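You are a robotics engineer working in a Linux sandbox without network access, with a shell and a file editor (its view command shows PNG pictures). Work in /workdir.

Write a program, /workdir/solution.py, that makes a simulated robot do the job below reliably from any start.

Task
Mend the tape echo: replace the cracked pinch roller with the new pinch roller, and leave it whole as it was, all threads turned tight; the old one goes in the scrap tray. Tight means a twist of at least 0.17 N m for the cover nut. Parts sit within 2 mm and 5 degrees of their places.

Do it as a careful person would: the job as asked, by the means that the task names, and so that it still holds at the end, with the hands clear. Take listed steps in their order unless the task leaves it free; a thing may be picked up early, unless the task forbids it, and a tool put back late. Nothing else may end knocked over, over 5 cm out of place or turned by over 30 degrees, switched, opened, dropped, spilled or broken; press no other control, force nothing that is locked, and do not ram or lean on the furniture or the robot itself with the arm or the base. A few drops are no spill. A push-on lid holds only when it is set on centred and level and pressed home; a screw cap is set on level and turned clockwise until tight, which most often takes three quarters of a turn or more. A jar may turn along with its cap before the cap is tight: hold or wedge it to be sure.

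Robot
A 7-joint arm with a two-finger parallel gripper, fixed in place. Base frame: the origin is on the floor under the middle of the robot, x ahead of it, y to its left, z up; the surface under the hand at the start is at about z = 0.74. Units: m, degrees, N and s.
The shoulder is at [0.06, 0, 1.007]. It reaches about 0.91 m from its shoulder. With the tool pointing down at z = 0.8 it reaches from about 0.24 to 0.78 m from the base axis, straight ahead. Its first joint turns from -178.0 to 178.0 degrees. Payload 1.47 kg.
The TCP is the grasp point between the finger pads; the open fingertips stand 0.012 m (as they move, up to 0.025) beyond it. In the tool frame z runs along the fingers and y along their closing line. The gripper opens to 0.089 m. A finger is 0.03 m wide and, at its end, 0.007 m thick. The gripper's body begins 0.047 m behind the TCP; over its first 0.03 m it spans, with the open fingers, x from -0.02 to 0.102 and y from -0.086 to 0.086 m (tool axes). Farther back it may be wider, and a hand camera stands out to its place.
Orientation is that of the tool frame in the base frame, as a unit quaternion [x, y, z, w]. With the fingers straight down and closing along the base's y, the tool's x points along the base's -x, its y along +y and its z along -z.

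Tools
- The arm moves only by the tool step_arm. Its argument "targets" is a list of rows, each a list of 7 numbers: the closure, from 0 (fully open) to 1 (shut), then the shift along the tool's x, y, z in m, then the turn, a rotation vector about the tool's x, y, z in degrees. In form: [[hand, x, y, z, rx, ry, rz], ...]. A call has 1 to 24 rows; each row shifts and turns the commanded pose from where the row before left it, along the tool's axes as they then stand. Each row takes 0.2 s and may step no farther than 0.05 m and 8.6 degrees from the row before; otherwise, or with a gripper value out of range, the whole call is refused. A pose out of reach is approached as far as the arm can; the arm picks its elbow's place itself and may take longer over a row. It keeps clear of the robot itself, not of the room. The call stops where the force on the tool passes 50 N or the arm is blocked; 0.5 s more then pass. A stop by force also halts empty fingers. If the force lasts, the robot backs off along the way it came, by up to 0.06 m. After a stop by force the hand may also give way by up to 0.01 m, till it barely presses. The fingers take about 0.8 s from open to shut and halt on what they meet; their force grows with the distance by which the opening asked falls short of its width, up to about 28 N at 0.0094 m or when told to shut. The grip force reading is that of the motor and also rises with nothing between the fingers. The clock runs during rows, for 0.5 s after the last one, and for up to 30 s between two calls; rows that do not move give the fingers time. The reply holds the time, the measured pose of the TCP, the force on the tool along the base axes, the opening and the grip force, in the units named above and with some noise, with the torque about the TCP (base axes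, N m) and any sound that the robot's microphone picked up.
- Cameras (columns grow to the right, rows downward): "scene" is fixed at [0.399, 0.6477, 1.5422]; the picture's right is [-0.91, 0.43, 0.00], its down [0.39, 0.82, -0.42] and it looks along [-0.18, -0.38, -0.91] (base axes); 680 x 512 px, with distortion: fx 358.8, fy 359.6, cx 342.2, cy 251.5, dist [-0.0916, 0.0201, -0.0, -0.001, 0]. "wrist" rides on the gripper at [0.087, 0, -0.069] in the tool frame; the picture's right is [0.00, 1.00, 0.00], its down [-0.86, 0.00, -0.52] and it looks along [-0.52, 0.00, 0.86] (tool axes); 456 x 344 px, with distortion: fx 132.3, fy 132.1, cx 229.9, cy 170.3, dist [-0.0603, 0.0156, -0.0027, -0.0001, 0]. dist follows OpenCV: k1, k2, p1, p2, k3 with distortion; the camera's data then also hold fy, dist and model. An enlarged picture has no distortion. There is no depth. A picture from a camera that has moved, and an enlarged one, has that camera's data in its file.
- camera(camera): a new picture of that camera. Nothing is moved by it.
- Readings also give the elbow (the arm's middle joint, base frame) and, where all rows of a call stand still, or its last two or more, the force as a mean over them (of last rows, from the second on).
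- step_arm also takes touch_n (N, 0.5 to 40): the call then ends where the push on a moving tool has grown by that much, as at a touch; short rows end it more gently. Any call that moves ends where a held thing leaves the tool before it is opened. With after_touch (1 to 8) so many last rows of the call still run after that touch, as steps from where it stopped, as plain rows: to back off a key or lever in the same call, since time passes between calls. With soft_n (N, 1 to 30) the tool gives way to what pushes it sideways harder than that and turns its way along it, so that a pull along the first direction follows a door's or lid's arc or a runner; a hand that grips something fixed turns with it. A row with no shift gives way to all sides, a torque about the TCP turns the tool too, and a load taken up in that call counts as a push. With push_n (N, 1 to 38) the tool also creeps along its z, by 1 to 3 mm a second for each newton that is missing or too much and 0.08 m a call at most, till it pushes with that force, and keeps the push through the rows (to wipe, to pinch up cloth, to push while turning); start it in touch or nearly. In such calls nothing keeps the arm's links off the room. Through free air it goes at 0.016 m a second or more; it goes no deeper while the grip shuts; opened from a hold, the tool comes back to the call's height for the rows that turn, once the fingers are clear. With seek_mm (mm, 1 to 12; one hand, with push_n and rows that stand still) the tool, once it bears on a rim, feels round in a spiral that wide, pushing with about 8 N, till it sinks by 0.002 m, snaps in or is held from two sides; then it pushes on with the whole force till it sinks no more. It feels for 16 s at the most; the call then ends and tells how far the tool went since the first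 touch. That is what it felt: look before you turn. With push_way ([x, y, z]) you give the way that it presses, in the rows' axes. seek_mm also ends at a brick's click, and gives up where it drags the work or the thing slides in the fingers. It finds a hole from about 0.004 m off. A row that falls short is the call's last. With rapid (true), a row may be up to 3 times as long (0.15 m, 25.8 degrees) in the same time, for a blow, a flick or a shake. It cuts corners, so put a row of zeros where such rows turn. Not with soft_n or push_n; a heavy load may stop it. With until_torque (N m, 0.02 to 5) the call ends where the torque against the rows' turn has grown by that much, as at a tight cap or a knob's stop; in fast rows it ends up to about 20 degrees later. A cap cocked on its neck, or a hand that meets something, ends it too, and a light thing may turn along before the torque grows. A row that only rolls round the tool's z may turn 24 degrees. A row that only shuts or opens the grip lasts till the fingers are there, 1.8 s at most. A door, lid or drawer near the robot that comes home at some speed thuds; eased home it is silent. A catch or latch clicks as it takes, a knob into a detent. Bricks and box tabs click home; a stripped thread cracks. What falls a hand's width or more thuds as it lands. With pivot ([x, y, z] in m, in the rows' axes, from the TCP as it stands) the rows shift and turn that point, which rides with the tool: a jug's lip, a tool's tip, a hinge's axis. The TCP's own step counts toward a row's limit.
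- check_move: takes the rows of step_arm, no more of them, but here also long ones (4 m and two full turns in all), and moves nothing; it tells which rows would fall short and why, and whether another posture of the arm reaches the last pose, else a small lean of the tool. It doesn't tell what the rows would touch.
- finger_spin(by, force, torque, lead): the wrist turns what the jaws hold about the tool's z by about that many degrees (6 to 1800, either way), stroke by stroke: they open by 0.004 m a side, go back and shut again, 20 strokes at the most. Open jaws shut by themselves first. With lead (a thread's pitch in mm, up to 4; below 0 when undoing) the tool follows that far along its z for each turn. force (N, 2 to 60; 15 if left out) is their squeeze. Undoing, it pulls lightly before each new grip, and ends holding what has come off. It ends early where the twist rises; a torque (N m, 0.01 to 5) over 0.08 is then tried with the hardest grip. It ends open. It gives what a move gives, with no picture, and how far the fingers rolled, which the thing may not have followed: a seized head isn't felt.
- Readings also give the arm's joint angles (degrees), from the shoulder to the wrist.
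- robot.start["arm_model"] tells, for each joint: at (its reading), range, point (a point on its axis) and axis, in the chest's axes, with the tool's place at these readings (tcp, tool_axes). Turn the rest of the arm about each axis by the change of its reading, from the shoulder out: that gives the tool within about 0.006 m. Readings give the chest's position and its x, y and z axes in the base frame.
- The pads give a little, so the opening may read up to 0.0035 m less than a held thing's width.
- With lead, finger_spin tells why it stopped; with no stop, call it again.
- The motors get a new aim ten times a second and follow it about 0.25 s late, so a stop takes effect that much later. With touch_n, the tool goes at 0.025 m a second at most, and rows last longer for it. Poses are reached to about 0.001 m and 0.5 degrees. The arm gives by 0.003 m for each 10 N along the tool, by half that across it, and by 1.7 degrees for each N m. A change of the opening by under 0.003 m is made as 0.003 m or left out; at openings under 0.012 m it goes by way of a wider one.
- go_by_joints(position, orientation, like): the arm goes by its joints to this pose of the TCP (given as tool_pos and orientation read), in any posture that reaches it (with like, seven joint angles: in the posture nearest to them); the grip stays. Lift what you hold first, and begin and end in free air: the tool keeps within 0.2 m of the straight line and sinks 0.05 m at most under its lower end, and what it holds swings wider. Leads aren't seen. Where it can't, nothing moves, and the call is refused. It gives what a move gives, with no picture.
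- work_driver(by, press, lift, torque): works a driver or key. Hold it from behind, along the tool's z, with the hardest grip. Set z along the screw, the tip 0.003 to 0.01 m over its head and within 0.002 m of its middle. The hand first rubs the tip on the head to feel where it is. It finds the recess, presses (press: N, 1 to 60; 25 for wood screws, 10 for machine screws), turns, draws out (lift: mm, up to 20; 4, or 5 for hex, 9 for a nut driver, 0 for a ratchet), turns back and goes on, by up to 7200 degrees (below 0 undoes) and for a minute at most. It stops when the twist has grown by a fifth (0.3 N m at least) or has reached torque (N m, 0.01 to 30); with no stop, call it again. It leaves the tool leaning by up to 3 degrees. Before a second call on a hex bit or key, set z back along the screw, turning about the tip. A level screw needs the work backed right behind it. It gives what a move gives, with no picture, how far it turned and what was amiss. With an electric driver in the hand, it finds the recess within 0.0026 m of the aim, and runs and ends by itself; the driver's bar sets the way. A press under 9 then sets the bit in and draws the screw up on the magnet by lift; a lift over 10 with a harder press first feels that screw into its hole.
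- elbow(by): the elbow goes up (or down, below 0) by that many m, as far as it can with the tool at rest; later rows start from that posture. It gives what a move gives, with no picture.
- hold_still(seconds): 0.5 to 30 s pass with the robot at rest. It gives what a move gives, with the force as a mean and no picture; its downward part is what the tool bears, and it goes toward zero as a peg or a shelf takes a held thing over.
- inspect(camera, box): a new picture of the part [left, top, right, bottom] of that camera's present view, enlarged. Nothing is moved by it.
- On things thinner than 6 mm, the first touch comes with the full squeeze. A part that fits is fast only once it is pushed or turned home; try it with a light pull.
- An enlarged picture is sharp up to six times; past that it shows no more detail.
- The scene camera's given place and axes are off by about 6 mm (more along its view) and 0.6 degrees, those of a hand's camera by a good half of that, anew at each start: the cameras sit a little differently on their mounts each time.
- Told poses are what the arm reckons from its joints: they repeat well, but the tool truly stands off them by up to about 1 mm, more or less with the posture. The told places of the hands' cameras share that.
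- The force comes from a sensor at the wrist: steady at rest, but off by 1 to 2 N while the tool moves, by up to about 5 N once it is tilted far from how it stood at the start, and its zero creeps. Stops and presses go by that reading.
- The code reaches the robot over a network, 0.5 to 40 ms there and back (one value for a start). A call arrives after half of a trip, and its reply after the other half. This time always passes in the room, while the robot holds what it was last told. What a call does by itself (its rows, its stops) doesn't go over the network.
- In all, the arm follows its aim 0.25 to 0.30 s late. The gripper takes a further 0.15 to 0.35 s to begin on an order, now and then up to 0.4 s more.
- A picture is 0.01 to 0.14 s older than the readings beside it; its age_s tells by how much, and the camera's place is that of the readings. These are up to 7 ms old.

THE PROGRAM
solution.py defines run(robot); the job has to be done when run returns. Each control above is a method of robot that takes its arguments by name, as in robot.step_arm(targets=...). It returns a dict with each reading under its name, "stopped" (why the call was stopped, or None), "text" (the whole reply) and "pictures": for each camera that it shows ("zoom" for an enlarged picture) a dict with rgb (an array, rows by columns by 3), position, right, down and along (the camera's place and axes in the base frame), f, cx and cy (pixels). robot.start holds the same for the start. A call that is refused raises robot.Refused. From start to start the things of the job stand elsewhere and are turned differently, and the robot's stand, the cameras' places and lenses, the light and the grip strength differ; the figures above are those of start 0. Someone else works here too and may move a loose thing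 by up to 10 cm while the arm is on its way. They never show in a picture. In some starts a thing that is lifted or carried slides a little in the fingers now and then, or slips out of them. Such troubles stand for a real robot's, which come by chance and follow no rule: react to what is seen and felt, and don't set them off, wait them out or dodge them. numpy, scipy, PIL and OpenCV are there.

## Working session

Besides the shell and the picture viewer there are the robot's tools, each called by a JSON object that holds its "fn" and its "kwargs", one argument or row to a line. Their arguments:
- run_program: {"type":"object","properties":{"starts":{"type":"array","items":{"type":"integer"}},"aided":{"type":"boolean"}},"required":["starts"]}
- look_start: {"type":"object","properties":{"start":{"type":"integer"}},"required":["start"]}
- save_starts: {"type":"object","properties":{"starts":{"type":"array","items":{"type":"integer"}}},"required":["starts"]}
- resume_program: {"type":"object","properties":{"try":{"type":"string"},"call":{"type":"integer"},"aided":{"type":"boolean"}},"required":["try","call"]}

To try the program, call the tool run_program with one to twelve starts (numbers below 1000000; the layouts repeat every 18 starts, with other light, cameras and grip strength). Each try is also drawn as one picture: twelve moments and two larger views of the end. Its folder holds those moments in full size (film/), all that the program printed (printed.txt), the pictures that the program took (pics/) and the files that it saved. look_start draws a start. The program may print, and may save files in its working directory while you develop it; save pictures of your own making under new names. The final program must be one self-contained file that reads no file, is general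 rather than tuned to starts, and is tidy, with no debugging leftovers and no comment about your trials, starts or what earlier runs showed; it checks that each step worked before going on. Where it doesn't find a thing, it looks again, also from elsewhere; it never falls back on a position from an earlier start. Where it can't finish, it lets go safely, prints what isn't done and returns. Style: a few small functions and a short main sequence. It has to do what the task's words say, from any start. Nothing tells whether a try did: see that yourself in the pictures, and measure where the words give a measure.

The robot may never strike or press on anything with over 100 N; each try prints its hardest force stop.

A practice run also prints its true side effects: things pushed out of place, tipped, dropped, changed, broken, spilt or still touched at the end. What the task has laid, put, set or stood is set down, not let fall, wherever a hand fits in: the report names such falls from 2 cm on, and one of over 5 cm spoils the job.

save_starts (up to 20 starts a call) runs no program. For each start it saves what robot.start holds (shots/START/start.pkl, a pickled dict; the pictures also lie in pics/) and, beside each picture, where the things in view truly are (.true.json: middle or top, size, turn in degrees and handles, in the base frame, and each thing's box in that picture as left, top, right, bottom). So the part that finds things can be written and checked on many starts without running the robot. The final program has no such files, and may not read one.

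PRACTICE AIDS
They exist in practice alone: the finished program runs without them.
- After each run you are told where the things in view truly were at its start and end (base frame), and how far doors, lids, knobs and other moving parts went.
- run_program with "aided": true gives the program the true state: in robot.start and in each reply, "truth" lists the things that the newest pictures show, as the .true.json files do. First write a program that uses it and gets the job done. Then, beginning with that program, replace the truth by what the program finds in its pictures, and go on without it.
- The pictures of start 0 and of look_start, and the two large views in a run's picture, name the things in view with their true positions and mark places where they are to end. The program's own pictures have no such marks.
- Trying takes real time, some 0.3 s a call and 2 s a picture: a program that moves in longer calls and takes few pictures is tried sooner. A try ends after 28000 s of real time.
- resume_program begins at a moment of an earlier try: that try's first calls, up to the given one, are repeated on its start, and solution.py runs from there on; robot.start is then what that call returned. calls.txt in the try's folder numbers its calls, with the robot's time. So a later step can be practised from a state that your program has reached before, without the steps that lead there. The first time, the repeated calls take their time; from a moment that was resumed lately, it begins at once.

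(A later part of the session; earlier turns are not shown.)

```bash
cd /workdir && sed -n 700,937p dev/main.py
```

```text
def overlook(arm, bench, thing, place):
    """Stand over a place, turned so that little hides a thing there."""
    screened = vantages(arm, bench, thing, place)
    hover(arm, bench, place, OVERLOOK, azimuth(place) + min(screened, key=lambda s: screened[s] + abs(s) / 600))


# ---------------------------------------------------------------- finding

def sight(view, thing, guess, rise=0.0004, reach=None, trust=0.04):
    """The pose of a thing near a guess and the quality; rise says how unsure its height is."""
    if thing.round:
        return sight_round(view, thing, guess, rise, reach or 0.009, trust)
    reach, tip = reach or 0.015, 1.0 if thing is COVER else 0.0
    step, yaws = min(reach / 5, 0.006), range(-180, 180, 4) if thing is ECHO else range(-88, 90, 4)
    tries = [(guess.p + square(reach, step), turn((heading(guess.R[:, 0]) + yaw) * UP)) for yaw in yaws]
    pose, quality = match(view, thing, tries, step, np.array([0.005, 0.005, rise, tip, tip, 3]))
    if thing is not COVER or quality > 0.87:
        return pose, quality
    loose = np.array([0.005, 0.005, 0.01, 8, 8, 3])
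    tries = [(guess.p + square(0.021, 0.003) + lift * UP, turn(yaw * UP) @ pose.R @ turn([roll, pitch, 0]))
             for lift, yaw, (roll, pitch) in product((-0.01, 0, 0.012), (-3, 3), ASKEW)]
    askew = refine(view, thing, match(view, thing, tries, 0.003, loose)[0], loose, np.eye(3))
    return askew if askew[1] > quality + 0.02 else (pose, quality)


def sight_round(view, thing, guess, rise, reach, trust):
    """The pose of a round part, however it lies, and the quality; trust favours the guessed attitude."""
    def best(attitudes, tip):
        base = guess.p - thing.rest(guess.R) * UP + square(reach, 0.0015)
        tries = [(base + thing.rest(R) * UP, R) for R in attitudes]
        return match(view, thing, tries, 0.0015, np.array([0.005, 0.005, rise, tip, tip, 8]))

    groups = [([R for R in attitudes if thing.top is not thing.under or R[2, 2] > -0.1], tip)
              for attitudes, tip in ((UPRIGHT, 0.5), (UPSIDE_DOWN, 0.5), (ON_EDGE, 0.5), (LEANING, 8))]
    fits = [(best(attitudes, tip), tip) for attitudes, tip in groups if attitudes]
    odds = [quality - 0.012 * tip + trust * (pose.R[:, 2] @ guess.R[:, 2] > 0.95) for (pose, quality), tip in fits]
    (pose, quality), tip = fits[np.argmax(odds)]
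    if thing.top is thing.under or abs(unit(view.eye - pose.p) @ pose.R[:, 2]) < 0.3:
        return pose, quality
    other = best([pose.R @ turn([180, 0, 0])], tip)
    over, under = sorted([(pose, quality), other], key=lambda fit: (fit[0].p - view.eye) @ fit[0].R[:, 2])
    telltale = view.contrast(*thing.placed(*under[0], view.eye, thing.under[-10:]), 1.3)
    return under if telltale + trust * (under[0].R[:, 2] @ guess.R[:, 2]) > 0.45 else over


def recognise(view, bench, thing, guess, rise=0.0004, trust=0.04):
    """The pose of a thing near a guess and its merit: how well it stands out, 0 if shape or colour are wrong."""
    pose, quality = sight(view, thing, guess, max(rise, 0.003 * (thing is COVER)), trust=trust)
    if quality < LIKENESS - thing.faint or not bench.has_tint(view, thing, pose):
        return pose, 0
    points, directions = thing.placed(*pose, view.eye)
    pattern = [view.contrast(pose.p + scale * (points - pose.p), directions, 1.5) for scale in (0.65, 0.8, 1.3, 1.5)]
    return pose, quality - np.mean(pattern)


def examine(arm, bench, thing, guess, within=0.03):
    """Look for a thing where it is thought to be; note and return its pose, or None."""
    view = arm.look(guess.p, thing.span)
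    (p, R), merit = recognise(view, bench, thing, guess, trust=0.15)
    if not merit or np.linalg.norm(p - guess.p) > within:
        return None
    rise = p[2] - guess.p[2]
    if abs(rise) < max(0.004, thing.height / 4) and R[:, 2] @ guess.R[:, 2] > 0.999:
        p = p - rise * (p - view.eye) / (p - view.eye)[2]       # one view tells little of a height
    bench.poses[thing] = Pose(p, R)
    return bench.poses[thing]


def suspects(arm, bench, thing):
    """The likeliest poses of a thing in all that the wrist camera sees."""
    view = arm.look()
    bench.map_table(view)
    if not thing.round:
        heights = (0.02,) if thing is TRAY else (0.11, COVER.height)
        return [Pose(at(p, bench.table + z - (z if thing is TRAY else thing.height / 2)), R)
                for z in heights for p, R in marked(view, MARKS[thing], bench.table + z)]
    ground = arm.p + square(0.45, 0.0025)
    ground = at(ground, bench.relief(ground))[depth(~bench.tabletop())[cell(ground)] < 0.02]
    tiles = [arm.enlarge((u, v), 2.8) for v in (0.16, 0.45) for u in (0.2, 0.5, 0.8)]
    attitudes = [UPRIGHT] + [ON_EDGE[:9:2]] * (thing in bench.missing)
    return [pose for some in attitudes for pose in likeliest(bench, thing, tiles, ground, some)]


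def likeliest(bench, part, views, ground, attitudes):
    """The few poses on the ground at which the views show most of a part's outline, in its colour."""
    found = []
    for view in views:
        base = ground[view.shows(view.project(ground))]
        for R in attitudes if len(base) else []:
            places = base + part.rest(R) * UP
            score = view.contrast(*part.placed(places, R, view.eye), 1.3)
            poses = [(score[i], Pose(places[i], R)) for i in peaks(score, places, 8, 0.015)]
            found += [(score - bench.doubt(part, pose.p), pose) for score, pose in poses
                      if bench.has_tint(view, part, pose)]
    if not found:
        return []
    score, poses = zip(*found)
    return [poses[i] for i in peaks(np.array(score), np.array([pose.p for pose in poses]), 4, 0.02)]


def nearby(arm, bench, part):
    """The likeliest poses of a part, however it lies, close to where it was last."""
    ground = bench.missing[part] + square(0.05, 0.002)
    ground = at(ground, bench.relief(ground))
    overlook(arm, bench, part, at(ground.mean(0), np.median(ground[:, 2]) + part.height / 2))
    return likeliest(bench, part, [arm.look(ground.mean(0), 0.3)], ground, UPRIGHT + ON_EDGE[:9])


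def changes(arm, bench, thing):
    """Poses of a part in its seat, and at the places that look different since the last survey of the echo."""
    stance, before = bench.before
    arm.grip(FULL_OPENING)
    glide(arm, bench, *stance)
    arm.settle(*stance)
    view, blur = arm.look(), np.ones((3, 3))
    change = np.maximum(view.rgb - cv2.dilate(before.rgb, blur), cv2.erode(before.rgb, blur) - view.rgb).clip(0)
    change = cv2.GaussianBlur(change.max(-1) / (40 + (view.rgb + before.rgb).mean(-1)), (0, 0), 2.5)
    places = stance[0] + square(0.3, 0.002)
    places = at(places, bench.relief(places) + thing.height / 2)[bench.tabletop()[cell(places)]]
    uv = view.project(places)
    score = change[view.pixel(uv)] * view.shows(uv) * ~bench.hidden(view.eye, places)
    changed = [Pose(places[i], np.eye(3)) for i in peaks(score, places, 5, 0.02) if score[i] > 0.04]
    return [bench.on_echo(thing.seat)] + changed


def pin_down(arm, bench, thing, pose):
    """Look at a thing from two sides: the pose where the lines of sight meet, and its merit."""
    screened = vantages(arm, bench, thing, pose.p)
    swings = min(((a, b) for a, b in combinations(screened, 2) if b - a > 65),
                 key=lambda pair: sum(screened[s] + abs(s - usual) / 600 for s, usual in zip(pair, (-50, 50))))
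    across, eyes, merits = [], [], []
    for swing in swings:
        hover(arm, bench, pose.p, OVERLOOK, azimuth(pose.p) + swing)
        view = arm.look(pose.p, 1.2 * thing.span)
        pose, merit = recognise(view, bench, thing, pose, 0.004 * (thing is not TRAY))
        if not merit:
            return pose, 0
        bench.map_table(arm.look())
        ray = unit(pose.p - view.eye)
        across.append(np.eye(3) - np.outer(ray, ray))
        eyes.append(across[-1] @ view.eye)
        merits.append(merit)
    p, miss = np.linalg.lstsq(np.vstack(across), np.concatenate(eyes), rcond=None)[:2]
    level = bench.table if thing is TRAY else bench.relief(p) + thing.rest(pose.R)
    resting = abs(p[2] - level) < thing.span / 30
    merit = (miss.sum() < (thing.span / 40) ** 2) * np.mean(merits) - 0.15 * (not resting) - bench.doubt(thing, p)
    return Pose(at(p, level) if resting else p, pose.R), merit


def likeliest_of(arm, bench, thing, guesses, standard):
    """The pose of a thing if it is seen at one of the guesses, with this merit at least."""
    rated, screened = [], [bench.screened(arm.camera, thing, guess.p) for guess in guesses]
    for i in np.argsort(screened):
        if screened[i] > SCREENED:
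            overlook(arm, bench, thing, guesses[i].p)
        pose, merit = recognise(arm.look(guesses[i].p, thing.span), bench, thing, guesses[i])
        rated.append((merit - bench.doubt(thing, pose.p), pose))
    for merit, pose in sorted(rated, key=lambda entry: -entry[0])[:2]:
        if merit + thing.faint > standard - 0.1:
            pose, merit = pin_down(arm, bench, thing, pose)
            if merit + thing.faint > standard:
                return pose
    return None


def search(arm, bench, thing):
    """Search for a thing: where the echo's surroundings have changed, where it was last, and all round."""
    last = [bench.missing[thing]] if thing in bench.missing else []
    for guesses, standard in ((changes, 0.28), (nearby, 0.35)) if last and thing.round and bench.before else ():
        pose = likeliest_of(arm, bench, thing, guesses(arm, bench, thing), standard)
        if pose:
            return pose
    around = [bench.on_echo((x, y, 0)).p for x, y in ((0, 0), (0, 0.22), (-0.25, 0), (0.25, 0), (0, -0.15))]
    for place in last + around:
        hover(arm, bench, place, LOOKOUT)
        pose = likeliest_of(arm, bench, thing, suspects(arm, bench, thing), 0.44 - 0.04 * min(bench.searches[thing], 4))
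        if pose:
            return pose
    bench.searches[thing] += 1
    raise Setback(f"the {thing.name} is not to be seen")


def survey(arm, bench):
    """Look the echo over from above, and keep the view to tell later where a part has fallen."""
    arm.grip(FULL_OPENING)
    hover(arm, bench, bench.on_echo((0, -0.025, 0)).p, SURVEY, bench.fitting_yaw(NUT))
    bench.move_echo(check_echo(arm, bench))
    bench.before = (arm.p, arm.yaw, arm.lean), arm.look()


def find(arm, bench, thing):
    """The pose of a thing, seen afresh where it was last or else searched for."""
    if thing in bench.poses:
        last = bench.poses[thing].p
        in_view = last[2] > bench.table + 0.06 and bench.screened(arm.camera, thing, last) < SCREENED
        if not (in_view and examine(arm, bench, thing, bench.poses[thing])):
            overlook(arm, bench, thing, last)
            if not examine(arm, bench, thing, bench.poses[thing]):
                bench.lose(thing, last)
    if thing not in bench.poses:
        bench.poses[thing] = search(arm, bench, thing)
    return bench.poses[thing]


def find_echo(arm, bench):
    """Find the shut echo by its blue cover, from where the scene camera shows it or from elsewhere."""
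    size = arm.robot.start["pictures"]["scene"]["rgb"].shape[1::-1]
    scene = View(arm.robot.inspect(camera="scene", box=[0, 0, *size])["pictures"]["zoom"], np.zeros(6))
    top = bench.table + NUT.seat[2]
    places = [pose.p for pose in marked(scene, COVER_MARK, top)[:1]]
    for place in places + [SHOULDER + turn(way * UP) @ (0.5, 0, 0) for way in (20, 65, -25, 45, 0, -65)]:
        hover(arm, bench, place, LOOKOUT)
        for p, R in marked(arm.look(), COVER_MARK, top):
            hover(arm, bench, p, LOOKOUT)
            pose, quality = sight(arm.look(p, 0.3), ECHO, Pose(at(p, bench.table), R), 0.01, 0.02)
            if quality > LIKENESS:
                return Pose(at(pose.p, bench.table), pose.R)
    raise Setback("the tape echo is not to be seen")


def check_echo(arm, bench):
    """The echo's pose, seen afresh: it is loose, and may be nudged or moved."""
    def seen(span, reach):
        view = arm.look(middle, span)
        pose, quality = best_fit(sight(view, side, bench.echo, reach=reach) for side in (ECHO_FRONT, ECHO_REAR))
        return Pose(at(pose.p, bench.table), pose.R) if quality > 0.7 else None

    middle, stance = bench.on_echo((0, 0.02, 0.07)).p, (arm.p, arm.yaw)
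    pose = seen(ECHO_FRONT.span, 0.015)
    if not pose:
        hover(arm, bench, middle, LOOKOUT)
        pose = seen(0.5, 0.12) or bench.echo
        glide(arm, bench, *stance)
    if np.linalg.norm(pose.p - bench.echo.p) > 0.008:
        bench.move_echo(pose)
        raise Setback("the tape echo has been moved")
    return pose
```

```bash
cd /workdir && cp dev/main.py dev/main_v4.py && cp dev/main.py solution.py && python3 -c "import solution" && python3 -m pyflakes solution.py 2>/dev/null; grep -n "truth\|open(\|pickle" solution.py
```

```text
(no output)
```

{"fn": "run_program", "kwargs": {
  "starts": [3000,3001,3002,3003,3004,3005,3006,3007,3008,3009,3010,3011]
}}

```text
start 3000: the program ran to its end; ended at 785 s after 314 calls; force stops 0; side effects: none; picture: runs/053_start3000/film.png
truly, at the start (base frame, m): tape echo middle [0.449, 0.346, 0.8], turned -3.0 degrees; new pinch roller middle [0.327, 0.624, 0.747], turned -36.0 degrees; head cover middle [0.447, 0.311, 0.827], turned -3.0 degrees; cover nut middle [0.447, 0.311, 0.855], turned -3.0 degrees; scrap tray top [0.127, 0.57, 0.744], turned 131.0 degrees; badge tin middle [0.52, 0.145, 0.749], turned -33.0 degrees; tape echo time knob middle [0.444, 0.257, 0.778], turned to 135.0 degrees (shut 0.0, open 270.0); tape echo repeat knob middle [0.486, 0.255, 0.778], turned to 135.0 degrees (shut 0.0, open 270.0); tape echo mix knob middle [0.528, 0.253, 0.778], turned to 135.0 degrees (shut 0.0, open 270.0); blue card box left front ear middle [0.589, 0.092, 0.741], turned to -0.0 degrees (shut 90.0, open 0.0); blue card box inner wall middle [0.638, -0.026, 0.741], turned to 0.0 degrees (shut 90.0, open 0.0); memory stick pack middle [0.59, 0.216, 0.748], turned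 39.0 degrees
truly, at the end (base frame, m): tape echo middle [0.449, 0.346, 0.8], turned -3.0 degrees; head cover middle [0.448, 0.311, 0.827], turned -3.0 degrees; cover nut middle [0.447, 0.311, 0.855], turned -50.0 degrees; cracked pinch roller middle [0.127, 0.571, 0.751], turned -30.0 degrees; scrap tray top [0.127, 0.57, 0.744], turned 131.0 degrees; scrap tray middle [0.127, 0.57, 0.753], turned 131.0 degrees; tape echo leaflet middle [0.55, 0.626, 0.873], turned -48.0 degrees
truly, parts that move: tape echo time knob turns from 0 (shut) to 270 (open) degrees: 135 at the start, 135 to 135 on the way, 135 at the end; tape echo repeat knob turns from 0 (shut) to 270 (open) degrees: 135 at the start, 135 to 135 on the way, 135 at the end; tape echo mix knob turns from 0 (shut) to 270 (open) degrees: 135 at the start, 135 to 135 on the way, 135 at the end; blue card box left front ear turns from 90 (shut) to 0 (open) degrees: -0 at the start, -0 to -0 on the way, -0 at the end; blue card box inner wall turns from 90 (shut) to 0 (open) degrees: 0 at the start, 0 to 0 on the way, 0 at the end; blue card box left side turns from 90 (shut) to 0 (open) degrees: 0 at the start, 0 to 0 on the way, 0 at the end; blue card box left back ear turns from 90 (shut) to 0 (open) degrees: 0 at the start, 0 to 0 on the way, 0 at the end; blue card box left lid wing turns from 90 (shut) to 0 (open) degrees: 0 at the start, 0 to 0 on the way, 0 at the end
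The tape echo is mended.

start 3001: the program ran to its end; ended at 751 s after 300 calls; force stops 0; side effects: none; picture: runs/053_start3001/film.png
truly, at the start (base frame, m): tape echo middle [0.447, 0.119, 0.8], turned -97.0 degrees; new pinch roller middle [0.513, 0.474, 0.747], turned 156.0 degrees; head cover middle [0.412, 0.123, 0.827], turned -97.0 degrees; cover nut middle [0.412, 0.123, 0.855], turned -97.0 degrees; scrap tray top [0.35, 0.387, 0.744], turned -141.0 degrees; tape echo mix knob middle [0.348, 0.047, 0.778], turned to 135.0 degrees (shut 0.0, open 270.0); tape echo repeat knob middle [0.353, 0.089, 0.778], turned to 135.0 degrees (shut 0.0, open 270.0); badge tin middle [0.37, -0.065, 0.749], turned -78.0 degrees; memory stick pack middle [0.47, -0.065, 0.748], turned -6.0 degrees; tape echo time knob middle [0.359, 0.13, 0.778], turned to 135.0 degrees (shut 0.0, open 270.0); blue card box left front ear middle [0.382, -0.151, 0.741], turned to -0.0 degrees (shut 90.0, open 0.0); blue card box left side middle [0.483, -0.151, 0.741], turned to 0.0 degrees (shut 90.0, open 0.0); cased cassette middle [0.6, -0.078, 0.775], turned 0.0 degrees
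truly, at the end (base frame, m): tape echo middle [0.447, 0.119, 0.8], turned -97.0 degrees; head cover middle [0.412, 0.124, 0.827], turned -97.0 degrees; cover nut middle [0.412, 0.123, 0.855], turned 91.0 degrees; cracked pinch roller middle [0.35, 0.387, 0.751], turned 0.0 degrees; scrap tray top [0.35, 0.387, 0.744], turned -141.0 degrees; scrap tray middle [0.35, 0.387, 0.753], turned -141.0 degrees; tape echo leaflet middle [0.708, 0.27, 0.873], turned -93.0 degrees
truly, parts that move: tape echo mix knob turns from 0 (shut) to 270 (open) degrees: 135 at the start, 135 to 135 on the way, 135 at the end; tape echo repeat knob turns from 0 (shut) to 270 (open) degrees: 135 at the start, 135 to 135 on the way, 135 at the end; tape echo time knob turns from 0 (shut) to 270 (open) degrees: 135 at the start, 135 to 135 on the way, 135 at the end; blue card box left front ear turns from 90 (shut) to 0 (open) degrees: -0 at the start, -0 to -0 on the way, -0 at the end; blue card box left side turns from 90 (shut) to 0 (open) degrees: 0 at the start, 0 to 0 on the way, 0 at the end; blue card box left back ear turns from 90 (shut) to 0 (open) degrees: 0 at the start, 0 to 0 on the way, 0 at the end; blue card box front wall turns from 90 (shut) to 0 (open) degrees: -0 at the start, -0 to -0 on the way, -0 at the end; blue card box left lid wing turns from 90 (shut) to 0 (open) degrees: 0 at the start, 0 to 0 on the way, 0 at the end
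The tape echo is mended.

start 3002: the program ran to its end; ended at 749 s after 301 calls; force stops 0; side effects: none; picture: runs/053_start3002/film.png
truly, at the start (base frame, m): tape echo middle [0.447, -0.053, 0.8], turned -115.0 degrees; new pinch roller middle [0.386, 0.128, 0.747], turned -122.0 degrees; head cover middle [0.415, -0.038, 0.827], turned -115.0 degrees; cover nut middle [0.415, -0.038, 0.855], turned -115.0 degrees; scrap tray top [0.508, 0.196, 0.744], turned 23.0 degrees; scrap tray middle [0.508, 0.196, 0.753], turned 23.0 degrees; tape echo time knob middle [0.366, -0.015, 0.778], turned to 135.0 degrees (shut 0.0, open 270.0); tape echo repeat knob middle [0.349, -0.053, 0.778], turned to 135.0 degrees (shut 0.0, open 270.0); tape echo mix knob middle [0.331, -0.091, 0.778], turned to 135.0 degrees (shut 0.0, open 270.0); tape echo leaflet middle [0.756, 0.109, 0.873], turned -104.0 degrees
truly, at the end (base frame, m): tape echo middle [0.447, -0.053, 0.8], turned -115.0 degrees; head cover middle [0.415, -0.038, 0.827], turned -115.0 degrees; cover nut middle [0.415, -0.038, 0.855], turned 172.0 degrees; cracked pinch roller middle [0.508, 0.194, 0.751], turned 0.0 degrees; scrap tray top [0.508, 0.196, 0.744], turned 23.0 degrees; scrap tray middle [0.508, 0.196, 0.753], turned 23.0 degrees; tape echo leaflet middle [0.756, 0.109, 0.873], turned -104.0 degrees; tape echo time knob middle [0.366, -0.015, 0.778], turned to 135.0 degrees (shut 0.0, open 270.0); tape echo repeat knob middle [0.349, -0.053, 0.778], turned to 135.0 degrees (shut 0.0, open 270.0); tape echo mix knob middle [0.331, -0.091, 0.778], turned to 135.0 degrees (shut 0.0, open 270.0)
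truly, parts that move: tape echo time knob turns from 0 (shut) to 270 (open) degrees: 135 at the start, 135 to 135 on the way, 135 at the end; tape echo repeat knob turns from 0 (shut) to 270 (open) degrees: 135 at the start, 135 to 135 on the way, 135 at the end; tape echo mix knob turns from 0 (shut) to 270 (open) degrees: 135 at the start, 135 to 135 on the way, 135 at the end; blue card box left front ear turns from 90 (shut) to 0 (open) degrees: -0 at the start, -0 to -0 on the way, -0 at the end; blue card box left side turns from 90 (shut) to 0 (open) degrees: 0 at the start, 0 to 0 on the way, 0 at the end; blue card box left back ear turns from 90 (shut) to 0 (open) degrees: 0 at the start, 0 to 0 on the way, 0 at the end
The tape echo is mended.

start 3003: the program ran to its end; ended at 760 s after 316 calls; force stops 0; side effects: none; picture: runs/053_start3003/film.png
truly, at the start (base frame, m): tape echo middle [0.367, 0.468, 0.8], turned -19.0 degrees; new pinch roller middle [0.146, 0.536, 0.747], turned -97.0 degrees; head cover middle [0.356, 0.435, 0.827], turned -19.0 degrees; cover nut middle [0.356, 0.435, 0.855], turned -19.0 degrees; scrap tray top [0.106, 0.673, 0.744], turned 47.0 degrees; badge tin middle [0.414, 0.18, 0.749], turned -33.0 degrees; blue card box left front ear middle [0.483, 0.128, 0.741], turned to -0.0 degrees (shut 90.0, open 0.0); memory stick pack middle [0.484, 0.251, 0.748], turned 39.0 degrees; tape echo mix knob middle [0.418, 0.357, 0.778], turned to 135.0 degrees (shut 0.0, open 270.0); tape echo repeat knob middle [0.379, 0.37, 0.778], turned to 135.0 degrees (shut 0.0, open 270.0); tape echo time knob middle [0.339, 0.383, 0.778], turned to 135.0 degrees (shut 0.0, open 270.0); blue card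 box left side middle [0.554, 0.2, 0.741], turned to 0.0 degrees (shut 90.0, open 0.0); blue card box inner wall middle [0.532, 0.009, 0.741], turned to 0.0 degrees (shut 90.0, open 0.0); blue card box wall top middle [0.55, 0.027, 0.741], turned to -0.0 degrees (shut 90.0, open 0.0); blue card box front wall middle [0.569, 0.045, 0.741], turned to -0.0 degrees (shut 90.0, open 0.0); cased cassette middle [0.586, 0.333, 0.775], turned 45.0 degrees
truly, at the end (base frame, m): tape echo middle [0.367, 0.468, 0.8], turned -18.0 degrees; head cover middle [0.357, 0.435, 0.827], turned -18.0 degrees; cover nut middle [0.356, 0.435, 0.855], turned -59.0 degrees; cracked pinch roller middle [0.107, 0.673, 0.751], turned -90.0 degrees; scrap tray top [0.106, 0.674, 0.744], turned 47.0 degrees; scrap tray middle [0.106, 0.674, 0.753], turned 47.0 degrees
truly, parts that move: blue card box left front ear turns from 90 (shut) to 0 (open) degrees: -0 at the start, -0 to -0 on the way, -0 at the end; tape echo mix knob turns from 0 (shut) to 270 (open) degrees: 135 at the start, 135 to 135 on the way, 135 at the end; tape echo repeat knob turns from 0 (shut) to 270 (open) degrees: 135 at the start, 135 to 135 on the way, 135 at the end; tape echo time knob turns from 0 (shut) to 270 (open) degrees: 135 at the start, 135 to 135 on the way, 135 at the end; blue card box left side turns from 90 (shut) to 0 (open) degrees: 0 at the start, 0 to 0 on the way, 0 at the end; blue card box inner wall turns from 90 (shut) to 0 (open) degrees: 0 at the start, 0 to 0 on the way, 0 at the end; blue card box wall top turns from 90 (shut) to 0 (open) degrees: -0 at the start, -0 to -0 on the way, -0 at the end; blue card box front wall turns from 90 (shut) to 0 (open) degrees: -0 at the start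, -0 to -0 on the way, -0 at the end
The tape echo is mended.

start 3004: the program ran to its end; ended at 810 s after 348 calls; force stops 0; side effects: none; picture: runs/053_start3004/film.png
truly, at the start (base frame, m): tape echo middle [0.436, 0.308, 0.8], turned -56.0 degrees; new pinch roller middle [0.343, 0.622, 0.747], turned -119.0 degrees; head cover middle [0.406, 0.288, 0.827], turned -56.0 degrees; cover nut middle [0.406, 0.288, 0.855], turned -56.0 degrees; scrap tray top [0.467, 0.527, 0.744], turned 117.0 degrees; tape echo time knob middle [0.362, 0.258, 0.778], turned to 135.0 degrees (shut 0.0, open 270.0); tape echo repeat knob middle [0.385, 0.223, 0.778], turned to 135.0 degrees (shut 0.0, open 270.0); tape echo mix knob middle [0.409, 0.188, 0.778], turned to 135.0 degrees (shut 0.0, open 270.0); scrap tray middle [0.467, 0.527, 0.753], turned 117.0 degrees
truly, at the end (base frame, m): tape echo middle [0.436, 0.308, 0.8], turned -56.0 degrees; head cover middle [0.406, 0.288, 0.827], turned -56.0 degrees; cover nut middle [0.406, 0.288, 0.855], turned -77.0 degrees; cracked pinch roller middle [0.468, 0.527, 0.751], turned 30.0 degrees; scrap tray top [0.468, 0.527, 0.744], turned 118.0 degrees; scrap tray middle [0.468, 0.527, 0.753], turned 118.0 degrees; tape echo leaflet middle [0.554, 0.754, 0.873], turned -61.0 degrees; cased cassette middle [0.727, 0.263, 0.775], turned 45.0 degrees; memory stick pack middle [0.626, 0.18, 0.748], turned 39.0 degrees
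truly, parts that move: tape echo time knob turns from 0 (shut) to 270 (open) degrees: 135 at the start, 135 to 135 on the way, 135 at the end; tape echo repeat knob turns from 0 (shut) to 270 (open) degrees: 135 at the start, 135 to 135 on the way, 135 at the end; tape echo mix knob turns from 0 (shut) to 270 (open) degrees: 135 at the start, 135 to 135 on the way, 135 at the end; blue card box left front ear turns from 90 (shut) to 0 (open) degrees: -0 at the start, -0 to -0 on the way, -0 at the end; blue card box left side turns from 90 (shut) to 0 (open) degrees: 0 at the start, 0 to 0 on the way, 0 at the end; blue card box left back ear turns from 90 (shut) to 0 (open) degrees: 0 at the start, 0 to 0 on the way, 0 at the end; blue card box front wall turns from 90 (shut) to 0 (open) degrees: -0 at the start, -0 to -0 on the way, -0 at the end; blue card box wall top turns from 90 (shut) to 0 (open) degrees: -0 at the start, -0 to -0 on the way, -0 at the end
Setback: the new roller does not lie as it did
The tape echo is mended.

start 3005: the program ran to its end; ended at 875 s after 393 calls; force stops 0; side effects: none; picture: runs/053_start3005/film.png
truly, at the start (base frame, m): tape echo middle [0.449, -0.098, 0.8], turned -62.0 degrees; new pinch roller middle [0.349, 0.173, 0.747], turned 59.0 degrees; head cover middle [0.418, -0.115, 0.827], turned -62.0 degrees; cover nut middle [0.418, -0.115, 0.855], turned -62.0 degrees; scrap tray top [0.545, 0.184, 0.744], turned -104.0 degrees; tape echo time knob middle [0.37, -0.14, 0.778], turned to 135.0 degrees (shut 0.0, open 270.0); tape echo repeat knob middle [0.39, -0.177, 0.778], turned to 135.0 degrees (shut 0.0, open 270.0); tape echo mix knob middle [0.41, -0.214, 0.778], turned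 to 135.0 degrees (shut 0.0, open 270.0); badge tin middle [0.37, -0.315, 0.749], turned -78.0 degrees; scrap tray middle [0.545, 0.184, 0.753], turned -104.0 degrees; memory stick pack middle [0.47, -0.315, 0.748], turned -6.0 degrees
truly, at the end (base frame, m): tape echo middle [0.449, -0.098, 0.8], turned -62.0 degrees; head cover middle [0.418, -0.114, 0.827], turned -62.0 degrees; cover nut middle [0.417, -0.115, 0.855], turned -65.0 degrees; cracked pinch roller middle [0.544, 0.184, 0.751], turned -75.0 degrees; scrap tray top [0.545, 0.184, 0.744], turned -104.0 degrees; scrap tray middle [0.545, 0.184, 0.753], turned -104.0 degrees; tape echo leaflet middle [0.808, 0.103, 0.873], turned -93.0 degrees; tape echo time knob middle [0.37, -0.14, 0.778], turned to 135.0 degrees (shut 0.0, open 270.0); tape echo repeat knob middle [0.39, -0.177, 0.778], turned to 135.0 degrees (shut 0.0, open 270.0)
truly, parts that move: tape echo time knob turns from 0 (shut) to 270 (open) degrees: 135 at the start, 135 to 135 on the way, 135 at the end; tape echo repeat knob turns from 0 (shut) to 270 (open) degrees: 135 at the start, 135 to 135 on the way, 135 at the end; tape echo mix knob turns from 0 (shut) to 270 (open) degrees: 135 at the start, 135 to 135 on the way, 135 at the end; blue card box left back ear turns from 90 (shut) to 0 (open) degrees: 0 at the start, 0 to 0 on the way, 0 at the end; blue card box left side turns from 90 (shut) to 0 (open) degrees: 0 at the start, 0 to 0 on the way, 0 at the end; blue card box left lid wing turns from 90 (shut) to 0 (open) degrees: 0 at the start, 0 to 0 on the way, 0 at the end; blue card box left front ear turns from 90 (shut) to 0 (open) degrees: -0 at the start, -0 to -0 on the way, -0 at the end; blue card box back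 wall turns from 90 (shut) to 0 (open) degrees: -0 at the start, -0 to -0 on the way, -0 at the end
Setback: the cover nut has left the fingers
The tape echo is mended.

start 3006: the program ran to its end; ended at 754 s after 306 calls; force stops 0; side effects: none; picture: runs/053_start3006/film.png
truly, at the start (base frame, m): tape echo middle [0.463, 0.444, 0.8], turned -78.0 degrees; new pinch roller middle [0.248, 0.506, 0.747], turned -134.0 degrees; head cover middle [0.428, 0.437, 0.827], turned -78.0 degrees; cover nut middle [0.428, 0.437, 0.855], turned -78.0 degrees; scrap tray top [0.251, 0.636, 0.744], turned 86.0 degrees; scrap tray middle [0.251, 0.636, 0.753], turned 86.0 degrees; tape echo time knob middle [0.375, 0.425, 0.778], turned to 135.0 degrees (shut 0.0, open 270.0); tape echo repeat knob middle [0.384, 0.384, 0.778], turned to 135.0 degrees (shut 0.0, open 270.0); tape echo mix knob middle [0.393, 0.343, 0.778], turned to 135.0 degrees (shut 0.0, open 270.0)
truly, at the end (base frame, m): tape echo middle [0.463, 0.444, 0.8], turned -78.0 degrees; head cover middle [0.428, 0.437, 0.827], turned -78.0 degrees; cover nut middle [0.428, 0.437, 0.855], turned 33.0 degrees; cracked pinch roller middle [0.252, 0.637, 0.751], turned -90.0 degrees; scrap tray top [0.251, 0.636, 0.744], turned 86.0 degrees; scrap tray middle [0.251, 0.636, 0.753], turned 86.0 degrees; tape echo time knob middle [0.375, 0.425, 0.778], turned to 135.0 degrees (shut 0.0, open 270.0); tape echo repeat knob middle [0.384, 0.384, 0.778], turned to 135.0 degrees (shut 0.0, open 270.0); tape echo mix knob middle [0.393, 0.343, 0.778], turned to 135.0 degrees (shut 0.0, open 270.0)
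truly, parts that move: tape echo time knob turns from 0 (shut) to 270 (open) degrees: 135 at the start, 135 to 135 on the way, 135 at the end; tape echo repeat knob turns from 0 (shut) to 270 (open) degrees: 135 at the start, 135 to 135 on the way, 135 at the end; tape echo mix knob turns from 0 (shut) to 270 (open) degrees: 135 at the start, 135 to 135 on the way, 135 at the end; blue card box left front ear turns from 90 (shut) to 0 (open) degrees: -0 at the start, -0 to -0 on the way, -0 at the end; blue card box left side turns from 90 (shut) to 0 (open) degrees: 0 at the start, 0 to 0 on the way, 0 at the end; blue card box left back ear turns from 90 (shut) to 0 (open) degrees: 0 at the start, 0 to 0 on the way, 0 at the end; blue card box left lid wing turns from 90 (shut) to 0 (open) degrees: 0 at the start, 0 to 0 on the way, 0 at the end
The tape echo is mended.

start 3007: the program ran to its end; ended at 757 s after 316 calls; force stops 0; side effects: none; picture: runs/053_start3007/film.png
truly, at the start (base frame, m): tape echo middle [0.458, -0.072, 0.8], turned -106.0 degrees; new pinch roller middle [0.475, 0.119, 0.747], turned -58.0 degrees; head cover middle [0.424, -0.062, 0.827], turned -106.0 degrees; cover nut middle [0.424, -0.062, 0.855], turned -106.0 degrees; scrap tray top [0.39, 0.155, 0.744], turned 99.0 degrees; badge tin middle [0.37, -0.315, 0.749], turned -78.0 degrees; memory stick pack middle [0.47, -0.315, 0.748], turned -6.0 degrees; blue card box left front ear middle [0.382, -0.401, 0.741], turned to -0.0 degrees (shut 90.0, open 0.0); tape echo mix knob middle [0.349, -0.128, 0.778], turned to 135.0 degrees (shut 0.0, open 270.0); blue card box left side middle [0.483, -0.401, 0.741], turned to 0.0 degrees (shut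 90.0, open 0.0); tape echo repeat knob middle [0.36, -0.088, 0.778], turned to 135.0 degrees (shut 0.0, open 270.0); cased cassette middle [0.6, -0.328, 0.775], turned 0.0 degrees; blue card box wall top middle [0.358, -0.52, 0.741], turned to -0.0 degrees (shut 90.0, open 0.0); blue card box front wall middle [0.384, -0.52, 0.741], turned to -0.0 degrees (shut 90.0, open 0.0); blue card box inner wall middle [0.333, -0.52, 0.741], turned to 0.0 degrees (shut 90.0, open 0.0); tape echo time knob middle [0.372, -0.048, 0.778], turned to 135.0 degrees (shut 0.0, open 270.0)
truly, at the end (base frame, m): tape echo middle [0.458, -0.072, 0.8], turned -106.0 degrees; head cover middle [0.425, -0.062, 0.827], turned -106.0 degrees; cover nut middle [0.424, -0.062, 0.855], turned -117.0 degrees; cracked pinch roller middle [0.39, 0.155, 0.751], turned -105.0 degrees; scrap tray top [0.39, 0.155, 0.744], turned 99.0 degrees; scrap tray middle [0.39, 0.155, 0.753], turned 99.0 degrees; tape echo time knob middle [0.372, -0.047, 0.778], turned to 135.0 degrees (shut 0.0, open 270.0); tape echo repeat knob middle [0.36, -0.088, 0.778], turned to 135.0 degrees (shut 0.0, open 270.0); tape echo mix knob middle [0.349, -0.128, 0.778], turned to 135.0 degrees (shut 0.0, open 270.0); tape echo leaflet middle [0.765, 0.124, 0.873], turned -102.0 degrees
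truly, parts that move: blue card box left front ear turns from 90 (shut) to 0 (open) degrees: -0 at the start, -0 to -0 on the way, -0 at the end; tape echo mix knob turns from 0 (shut) to 270 (open) degrees: 135 at the start, 135 to 135 on the way, 135 at the end; blue card box left side turns from 90 (shut) to 0 (open) degrees: 0 at the start, 0 to 0 on the way, 0 at the end; tape echo repeat knob turns from 0 (shut) to 270 (open) degrees: 135 at the start, 135 to 135 on the way, 135 at the end; blue card box wall top turns from 90 (shut) to 0 (open) degrees: -0 at the start, -0 to -0 on the way, -0 at the end; blue card box front wall turns from 90 (shut) to 0 (open) degrees: -0 at the start, -0 to -0 on the way, -0 at the end; blue card box inner wall turns from 90 (shut) to 0 (open) degrees: 0 at the start, 0 to 0 on the way, 0 at the end; tape echo time knob turns from 0 (shut) to 270 (open) degrees: 135 at the start, 135 to 135 on the way, 135 at the end
The tape echo is mended.

start 3008: the program ran to its end; ended at 826 s after 369 calls; force stops 0; side effects: none; picture: runs/053_start3008/film.png
truly, at the start (base frame, m): tape echo middle [0.641, -0.106, 0.8], turned -123.0 degrees; new pinch roller middle [0.783, 0.246, 0.747], turned 127.0 degrees; head cover middle [0.611, -0.087, 0.827], turned -123.0 degrees; cover nut middle [0.611, -0.087, 0.855], turned -123.0 degrees; scrap tray top [0.714, 0.141, 0.744], turned -146.0 degrees; tape echo time knob middle [0.566, -0.057, 0.778], turned to 135.0 degrees (shut 0.0, open 270.0); tape echo repeat knob middle [0.543, -0.093, 0.778], turned to 135.0 degrees (shut 0.0, open 270.0); tape echo mix knob middle [0.52, -0.128, 0.778], turned to 135.0 degrees (shut 0.0, open 270.0)
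truly, at the end (base frame, m): tape echo middle [0.641, -0.106, 0.8], turned -123.0 degrees; head cover middle [0.611, -0.087, 0.827], turned -123.0 degrees; cover nut middle [0.611, -0.087, 0.855], turned 37.0 degrees; cracked pinch roller middle [0.713, 0.141, 0.751], turned -120.0 degrees; scrap tray top [0.714, 0.141, 0.744], turned -146.0 degrees; scrap tray middle [0.714, 0.141, 0.753], turned -146.0 degrees; tape echo leaflet middle [0.953, 0.033, 0.873], turned -93.0 degrees; tape echo time knob middle [0.566, -0.057, 0.778], turned to 135.0 degrees (shut 0.0, open 270.0); tape echo repeat knob middle [0.543, -0.093, 0.778], turned to 135.0 degrees (shut 0.0, open 270.0); tape echo mix knob middle [0.52, -0.128, 0.778], turned to 135.0 degrees (shut 0.0, open 270.0)
truly, parts that move: tape echo time knob turns from 0 (shut) to 270 (open) degrees: 135 at the start, 135 to 135 on the way, 135 at the end; tape echo repeat knob turns from 0 (shut) to 270 (open) degrees: 135 at the start, 135 to 135 on the way, 135 at the end; tape echo mix knob turns from 0 (shut) to 270 (open) degrees: 135 at the start, 135 to 135 on the way, 135 at the end; blue card box left front ear turns from 90 (shut) to 0 (open) degrees: -0 at the start, -0 to -0 on the way, -0 at the end; blue card box left side turns from 90 (shut) to 0 (open) degrees: 0 at the start, 0 to 0 on the way, 0 at the end; blue card box left back ear turns from 90 (shut) to 0 (open) degrees: 0 at the start, 0 to 0 on the way, 0 at the end; blue card box front wall turns from 90 (shut) to 0 (open) degrees: -0 at the start, -0 to -0 on the way, -0 at the end; blue card box wall top turns from 90 (shut) to 0 (open) degrees: -0 at the start, -0 to -0 on the way, -0 at the end
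Setback: the new roller does not lie as it did
The tape echo is mended.

start 3009: the program ran to its end; ended at 778 s after 319 calls; force stops 0; side effects: none; picture: runs/053_start3009/film.png
truly, at the start (base frame, m): tape echo middle [0.575, 0.094, 0.8], turned -44.0 degrees; new pinch roller middle [0.465, 0.337, 0.747], turned 75.0 degrees; head cover middle [0.551, 0.069, 0.827], turned -44.0 degrees; cover nut middle [0.551, 0.069, 0.855], turned -44.0 degrees; scrap tray top [0.651, 0.334, 0.744], turned 14.0 degrees; tape echo time knob middle [0.513, 0.03, 0.778], turned to 135.0 degrees (shut 0.0, open 270.0); tape echo repeat knob middle [0.544, 0.0, 0.778], turned to 135.0 degrees (shut 0.0, open 270.0); tape echo mix knob middle [0.574, -0.029, 0.778], turned to 135.0 degrees (shut 0.0, open 270.0); badge tin middle [0.47, -0.165, 0.749], turned -78.0 degrees; memory stick pack middle [0.57, -0.165, 0.748], turned -6.0 degrees; cased cassette middle [0.7, -0.178, 0.775], turned 0.0 degrees; blue card box left front ear middle [0.482, -0.251, 0.741], turned to -0.0 degrees (shut 90.0, open 0.0); scrap tray middle [0.651, 0.334, 0.753], turned 14.0 degrees; blue card box left side middle [0.583, -0.251, 0.741], turned to 0.0 degrees (shut 90.0, open 0.0)
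truly, at the end (base frame, m): tape echo middle [0.575, 0.094, 0.8], turned -44.0 degrees; head cover middle [0.55, 0.068, 0.827], turned -44.0 degrees; cover nut middle [0.55, 0.068, 0.855], turned -79.0 degrees; cracked pinch roller middle [0.651, 0.335, 0.751], turned 0.0 degrees; scrap tray top [0.651, 0.335, 0.744], turned 14.0 degrees; scrap tray middle [0.651, 0.335, 0.753], turned 14.0 degrees; tape echo leaflet middle [0.847, 0.224, 0.873], turned -93.0 degrees
truly, parts that move: tape echo time knob turns from 0 (shut) to 270 (open) degrees: 135 at the start, 135 to 135 on the way, 135 at the end; tape echo repeat knob turns from 0 (shut) to 270 (open) degrees: 135 at the start, 135 to 135 on the way, 135 at the end; tape echo mix knob turns from 0 (shut) to 270 (open) degrees: 135 at the start, 135 to 135 on the way, 135 at the end; blue card box left front ear turns from 90 (shut) to 0 (open) degrees: -0 at the start, -0 to -0 on the way, -0 at the end; blue card box left side turns from 90 (shut) to 0 (open) degrees: 0 at the start, 0 to 0 on the way, 0 at the end; blue card box left back ear turns from 90 (shut) to 0 (open) degrees: 0 at the start, 0 to 0 on the way, 0 at the end; blue card box left lid wing turns from 90 (shut) to 0 (open) degrees: 0 at the start, 0 to 0 on the way, 0 at the end
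The tape echo is mended.

start 3010: the program ran to its end; ended at 804 s after 339 calls; force stops 0; side effects: none; picture: runs/053_start3010/film.png
truly, at the start (base frame, m): tape echo middle [0.39, 0.454, 0.8], turned -49.0 degrees; new pinch roller middle [0.481, 0.541, 0.747], turned -48.0 degrees; head cover middle [0.364, 0.43, 0.827], turned -49.0 degrees; cover nut middle [0.364, 0.43, 0.855], turned -49.0 degrees; scrap tray top [0.211, 0.602, 0.744], turned -96.0 degrees; tape echo time knob middle [0.323, 0.395, 0.778], turned to 135.0 degrees (shut 0.0, open 270.0); tape echo repeat knob middle [0.35, 0.363, 0.778], turned to 135.0 degrees (shut 0.0, open 270.0); tape echo mix knob middle [0.378, 0.331, 0.778], turned to 135.0 degrees (shut 0.0, open 270.0); scrap tray middle [0.211, 0.602, 0.753], turned -96.0 degrees
truly, at the end (base frame, m): tape echo middle [0.39, 0.454, 0.8], turned -49.0 degrees; head cover middle [0.364, 0.43, 0.827], turned -49.0 degrees; cover nut middle [0.364, 0.43, 0.855], turned 105.0 degrees; cracked pinch roller middle [0.211, 0.6, 0.751], turned -75.0 degrees; scrap tray top [0.212, 0.602, 0.744], turned -96.0 degrees; scrap tray middle [0.212, 0.602, 0.753], turned -96.0 degrees; tape echo time knob middle [0.323, 0.395, 0.778], turned to 135.0 degrees (shut 0.0, open 270.0); tape echo repeat knob middle [0.35, 0.363, 0.778], turned to 135.0 degrees (shut 0.0, open 270.0); tape echo mix knob middle [0.378, 0.331, 0.778], turned to 135.0 degrees (shut 0.0, open 270.0); tape echo leaflet middle [0.605, 0.786, 0.873], turned -58.0 degrees
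truly, parts that move: tape echo time knob turns from 0 (shut) to 270 (open) degrees: 135 at the start, 135 to 135 on the way, 135 at the end; tape echo repeat knob turns from 0 (shut) to 270 (open) degrees: 135 at the start, 135 to 135 on the way, 135 at the end; tape echo mix knob turns from 0 (shut) to 270 (open) degrees: 135 at the start, 135 to 135 on the way, 135 at the end; blue card box left front ear turns from 90 (shut) to 0 (open) degrees: -0 at the start, -0 to -0 on the way, -0 at the end; blue card box left side turns from 90 (shut) to 0 (open) degrees: 0 at the start, 0 to 0 on the way, 0 at the end; blue card box inner wall turns from 90 (shut) to 0 (open) degrees: 0 at the start, 0 to 0 on the way, 0 at the end; blue card box wall top turns from 90 (shut) to 0 (open) degrees: -0 at the start, -0 to -0 on the way, -0 at the end; blue card box left back ear turns from 90 (shut) to 0 (open) degrees: 0 at the start, 0 to 0 on the way, 0 at the end
The tape echo is mended.

start 3011: the program ran to its end; ended at 750 s after 299 calls; force stops 0; side effects: none; picture: runs/053_start3011/film.png
truly, at the start (base frame, m): tape echo middle [0.492, 0.457, 0.8], turned -39.0 degrees; new pinch roller middle [0.189, 0.599, 0.747], turned -23.0 degrees; head cover middle [0.47, 0.43, 0.827], turned -39.0 degrees; cover nut middle [0.47, 0.43, 0.855], turned -39.0 degrees; scrap tray top [0.349, 0.655, 0.744], turned -1.0 degrees; tape echo mix knob middle [0.501, 0.335, 0.778], turned to 135.0 degrees (shut 0.0, open 270.0); badge tin middle [0.52, 0.216, 0.749], turned -33.0 degrees; tape echo repeat knob middle [0.469, 0.361, 0.778], turned to 135.0 degrees (shut 0.0, open 270.0); tape echo time knob middle [0.436, 0.387, 0.778], turned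 to 135.0 degrees (shut 0.0, open 270.0); blue card box left front ear middle [0.589, 0.163, 0.741], turned to -0.0 degrees (shut 90.0, open 0.0); memory stick pack middle [0.59, 0.286, 0.748], turned 39.0 degrees; blue card box left side middle [0.661, 0.235, 0.741], turned to 0.0 degrees (shut 90.0, open 0.0); blue card box inner wall middle [0.638, 0.044, 0.741], turned to 0.0 degrees (shut 90.0, open 0.0); blue card box wall top middle [0.656, 0.062, 0.741], turned to -0.0 degrees (shut 90.0, open 0.0); blue card box front wall middle [0.675, 0.081, 0.741], turned to -0.0 degrees (shut 90.0, open 0.0)
truly, at the end (base frame, m): tape echo middle [0.492, 0.457, 0.8], turned -39.0 degrees; head cover middle [0.47, 0.429, 0.827], turned -39.0 degrees; cover nut middle [0.47, 0.43, 0.855], turned -44.0 degrees; cracked pinch roller middle [0.349, 0.655, 0.751], turned 0.0 degrees; scrap tray top [0.349, 0.655, 0.744], turned -1.0 degrees; scrap tray middle [0.349, 0.655, 0.753], turned -1.0 degrees; tape echo leaflet middle [0.575, 0.738, 0.873], turned -50.0 degrees; tape echo time knob middle [0.436, 0.387, 0.778], turned to 135.0 degrees (shut 0.0, open 270.0); tape echo repeat knob middle [0.468, 0.361, 0.778], turned to 135.0 degrees (shut 0.0, open 270.0); tape echo mix knob middle [0.501, 0.335, 0.778], turned to 135.0 degrees (shut 0.0, open 270.0)
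truly, parts that move: tape echo mix knob turns from 0 (shut) to 270 (open) degrees: 135 at the start, 135 to 135 on the way, 135 at the end; tape echo repeat knob turns from 0 (shut) to 270 (open) degrees: 135 at the start, 135 to 135 on the way, 135 at the end; tape echo time knob turns from 0 (shut) to 270 (open) degrees: 135 at the start, 135 to 135 on the way, 135 at the end; blue card box left front ear turns from 90 (shut) to 0 (open) degrees: -0 at the start, -0 to -0 on the way, -0 at the end; blue card box left side turns from 90 (shut) to 0 (open) degrees: 0 at the start, 0 to 0 on the way, 0 at the end; blue card box inner wall turns from 90 (shut) to 0 (open) degrees: 0 at the start, 0 to 0 on the way, 0 at the end; blue card box wall top turns from 90 (shut) to 0 (open) degrees: -0 at the start, -0 to -0 on the way, -0 at the end; blue card box front wall turns from 90 (shut) to 0 (open) degrees: -0 at the start, -0 to -0 on the way, -0 at the end
The tape echo is mended.
```

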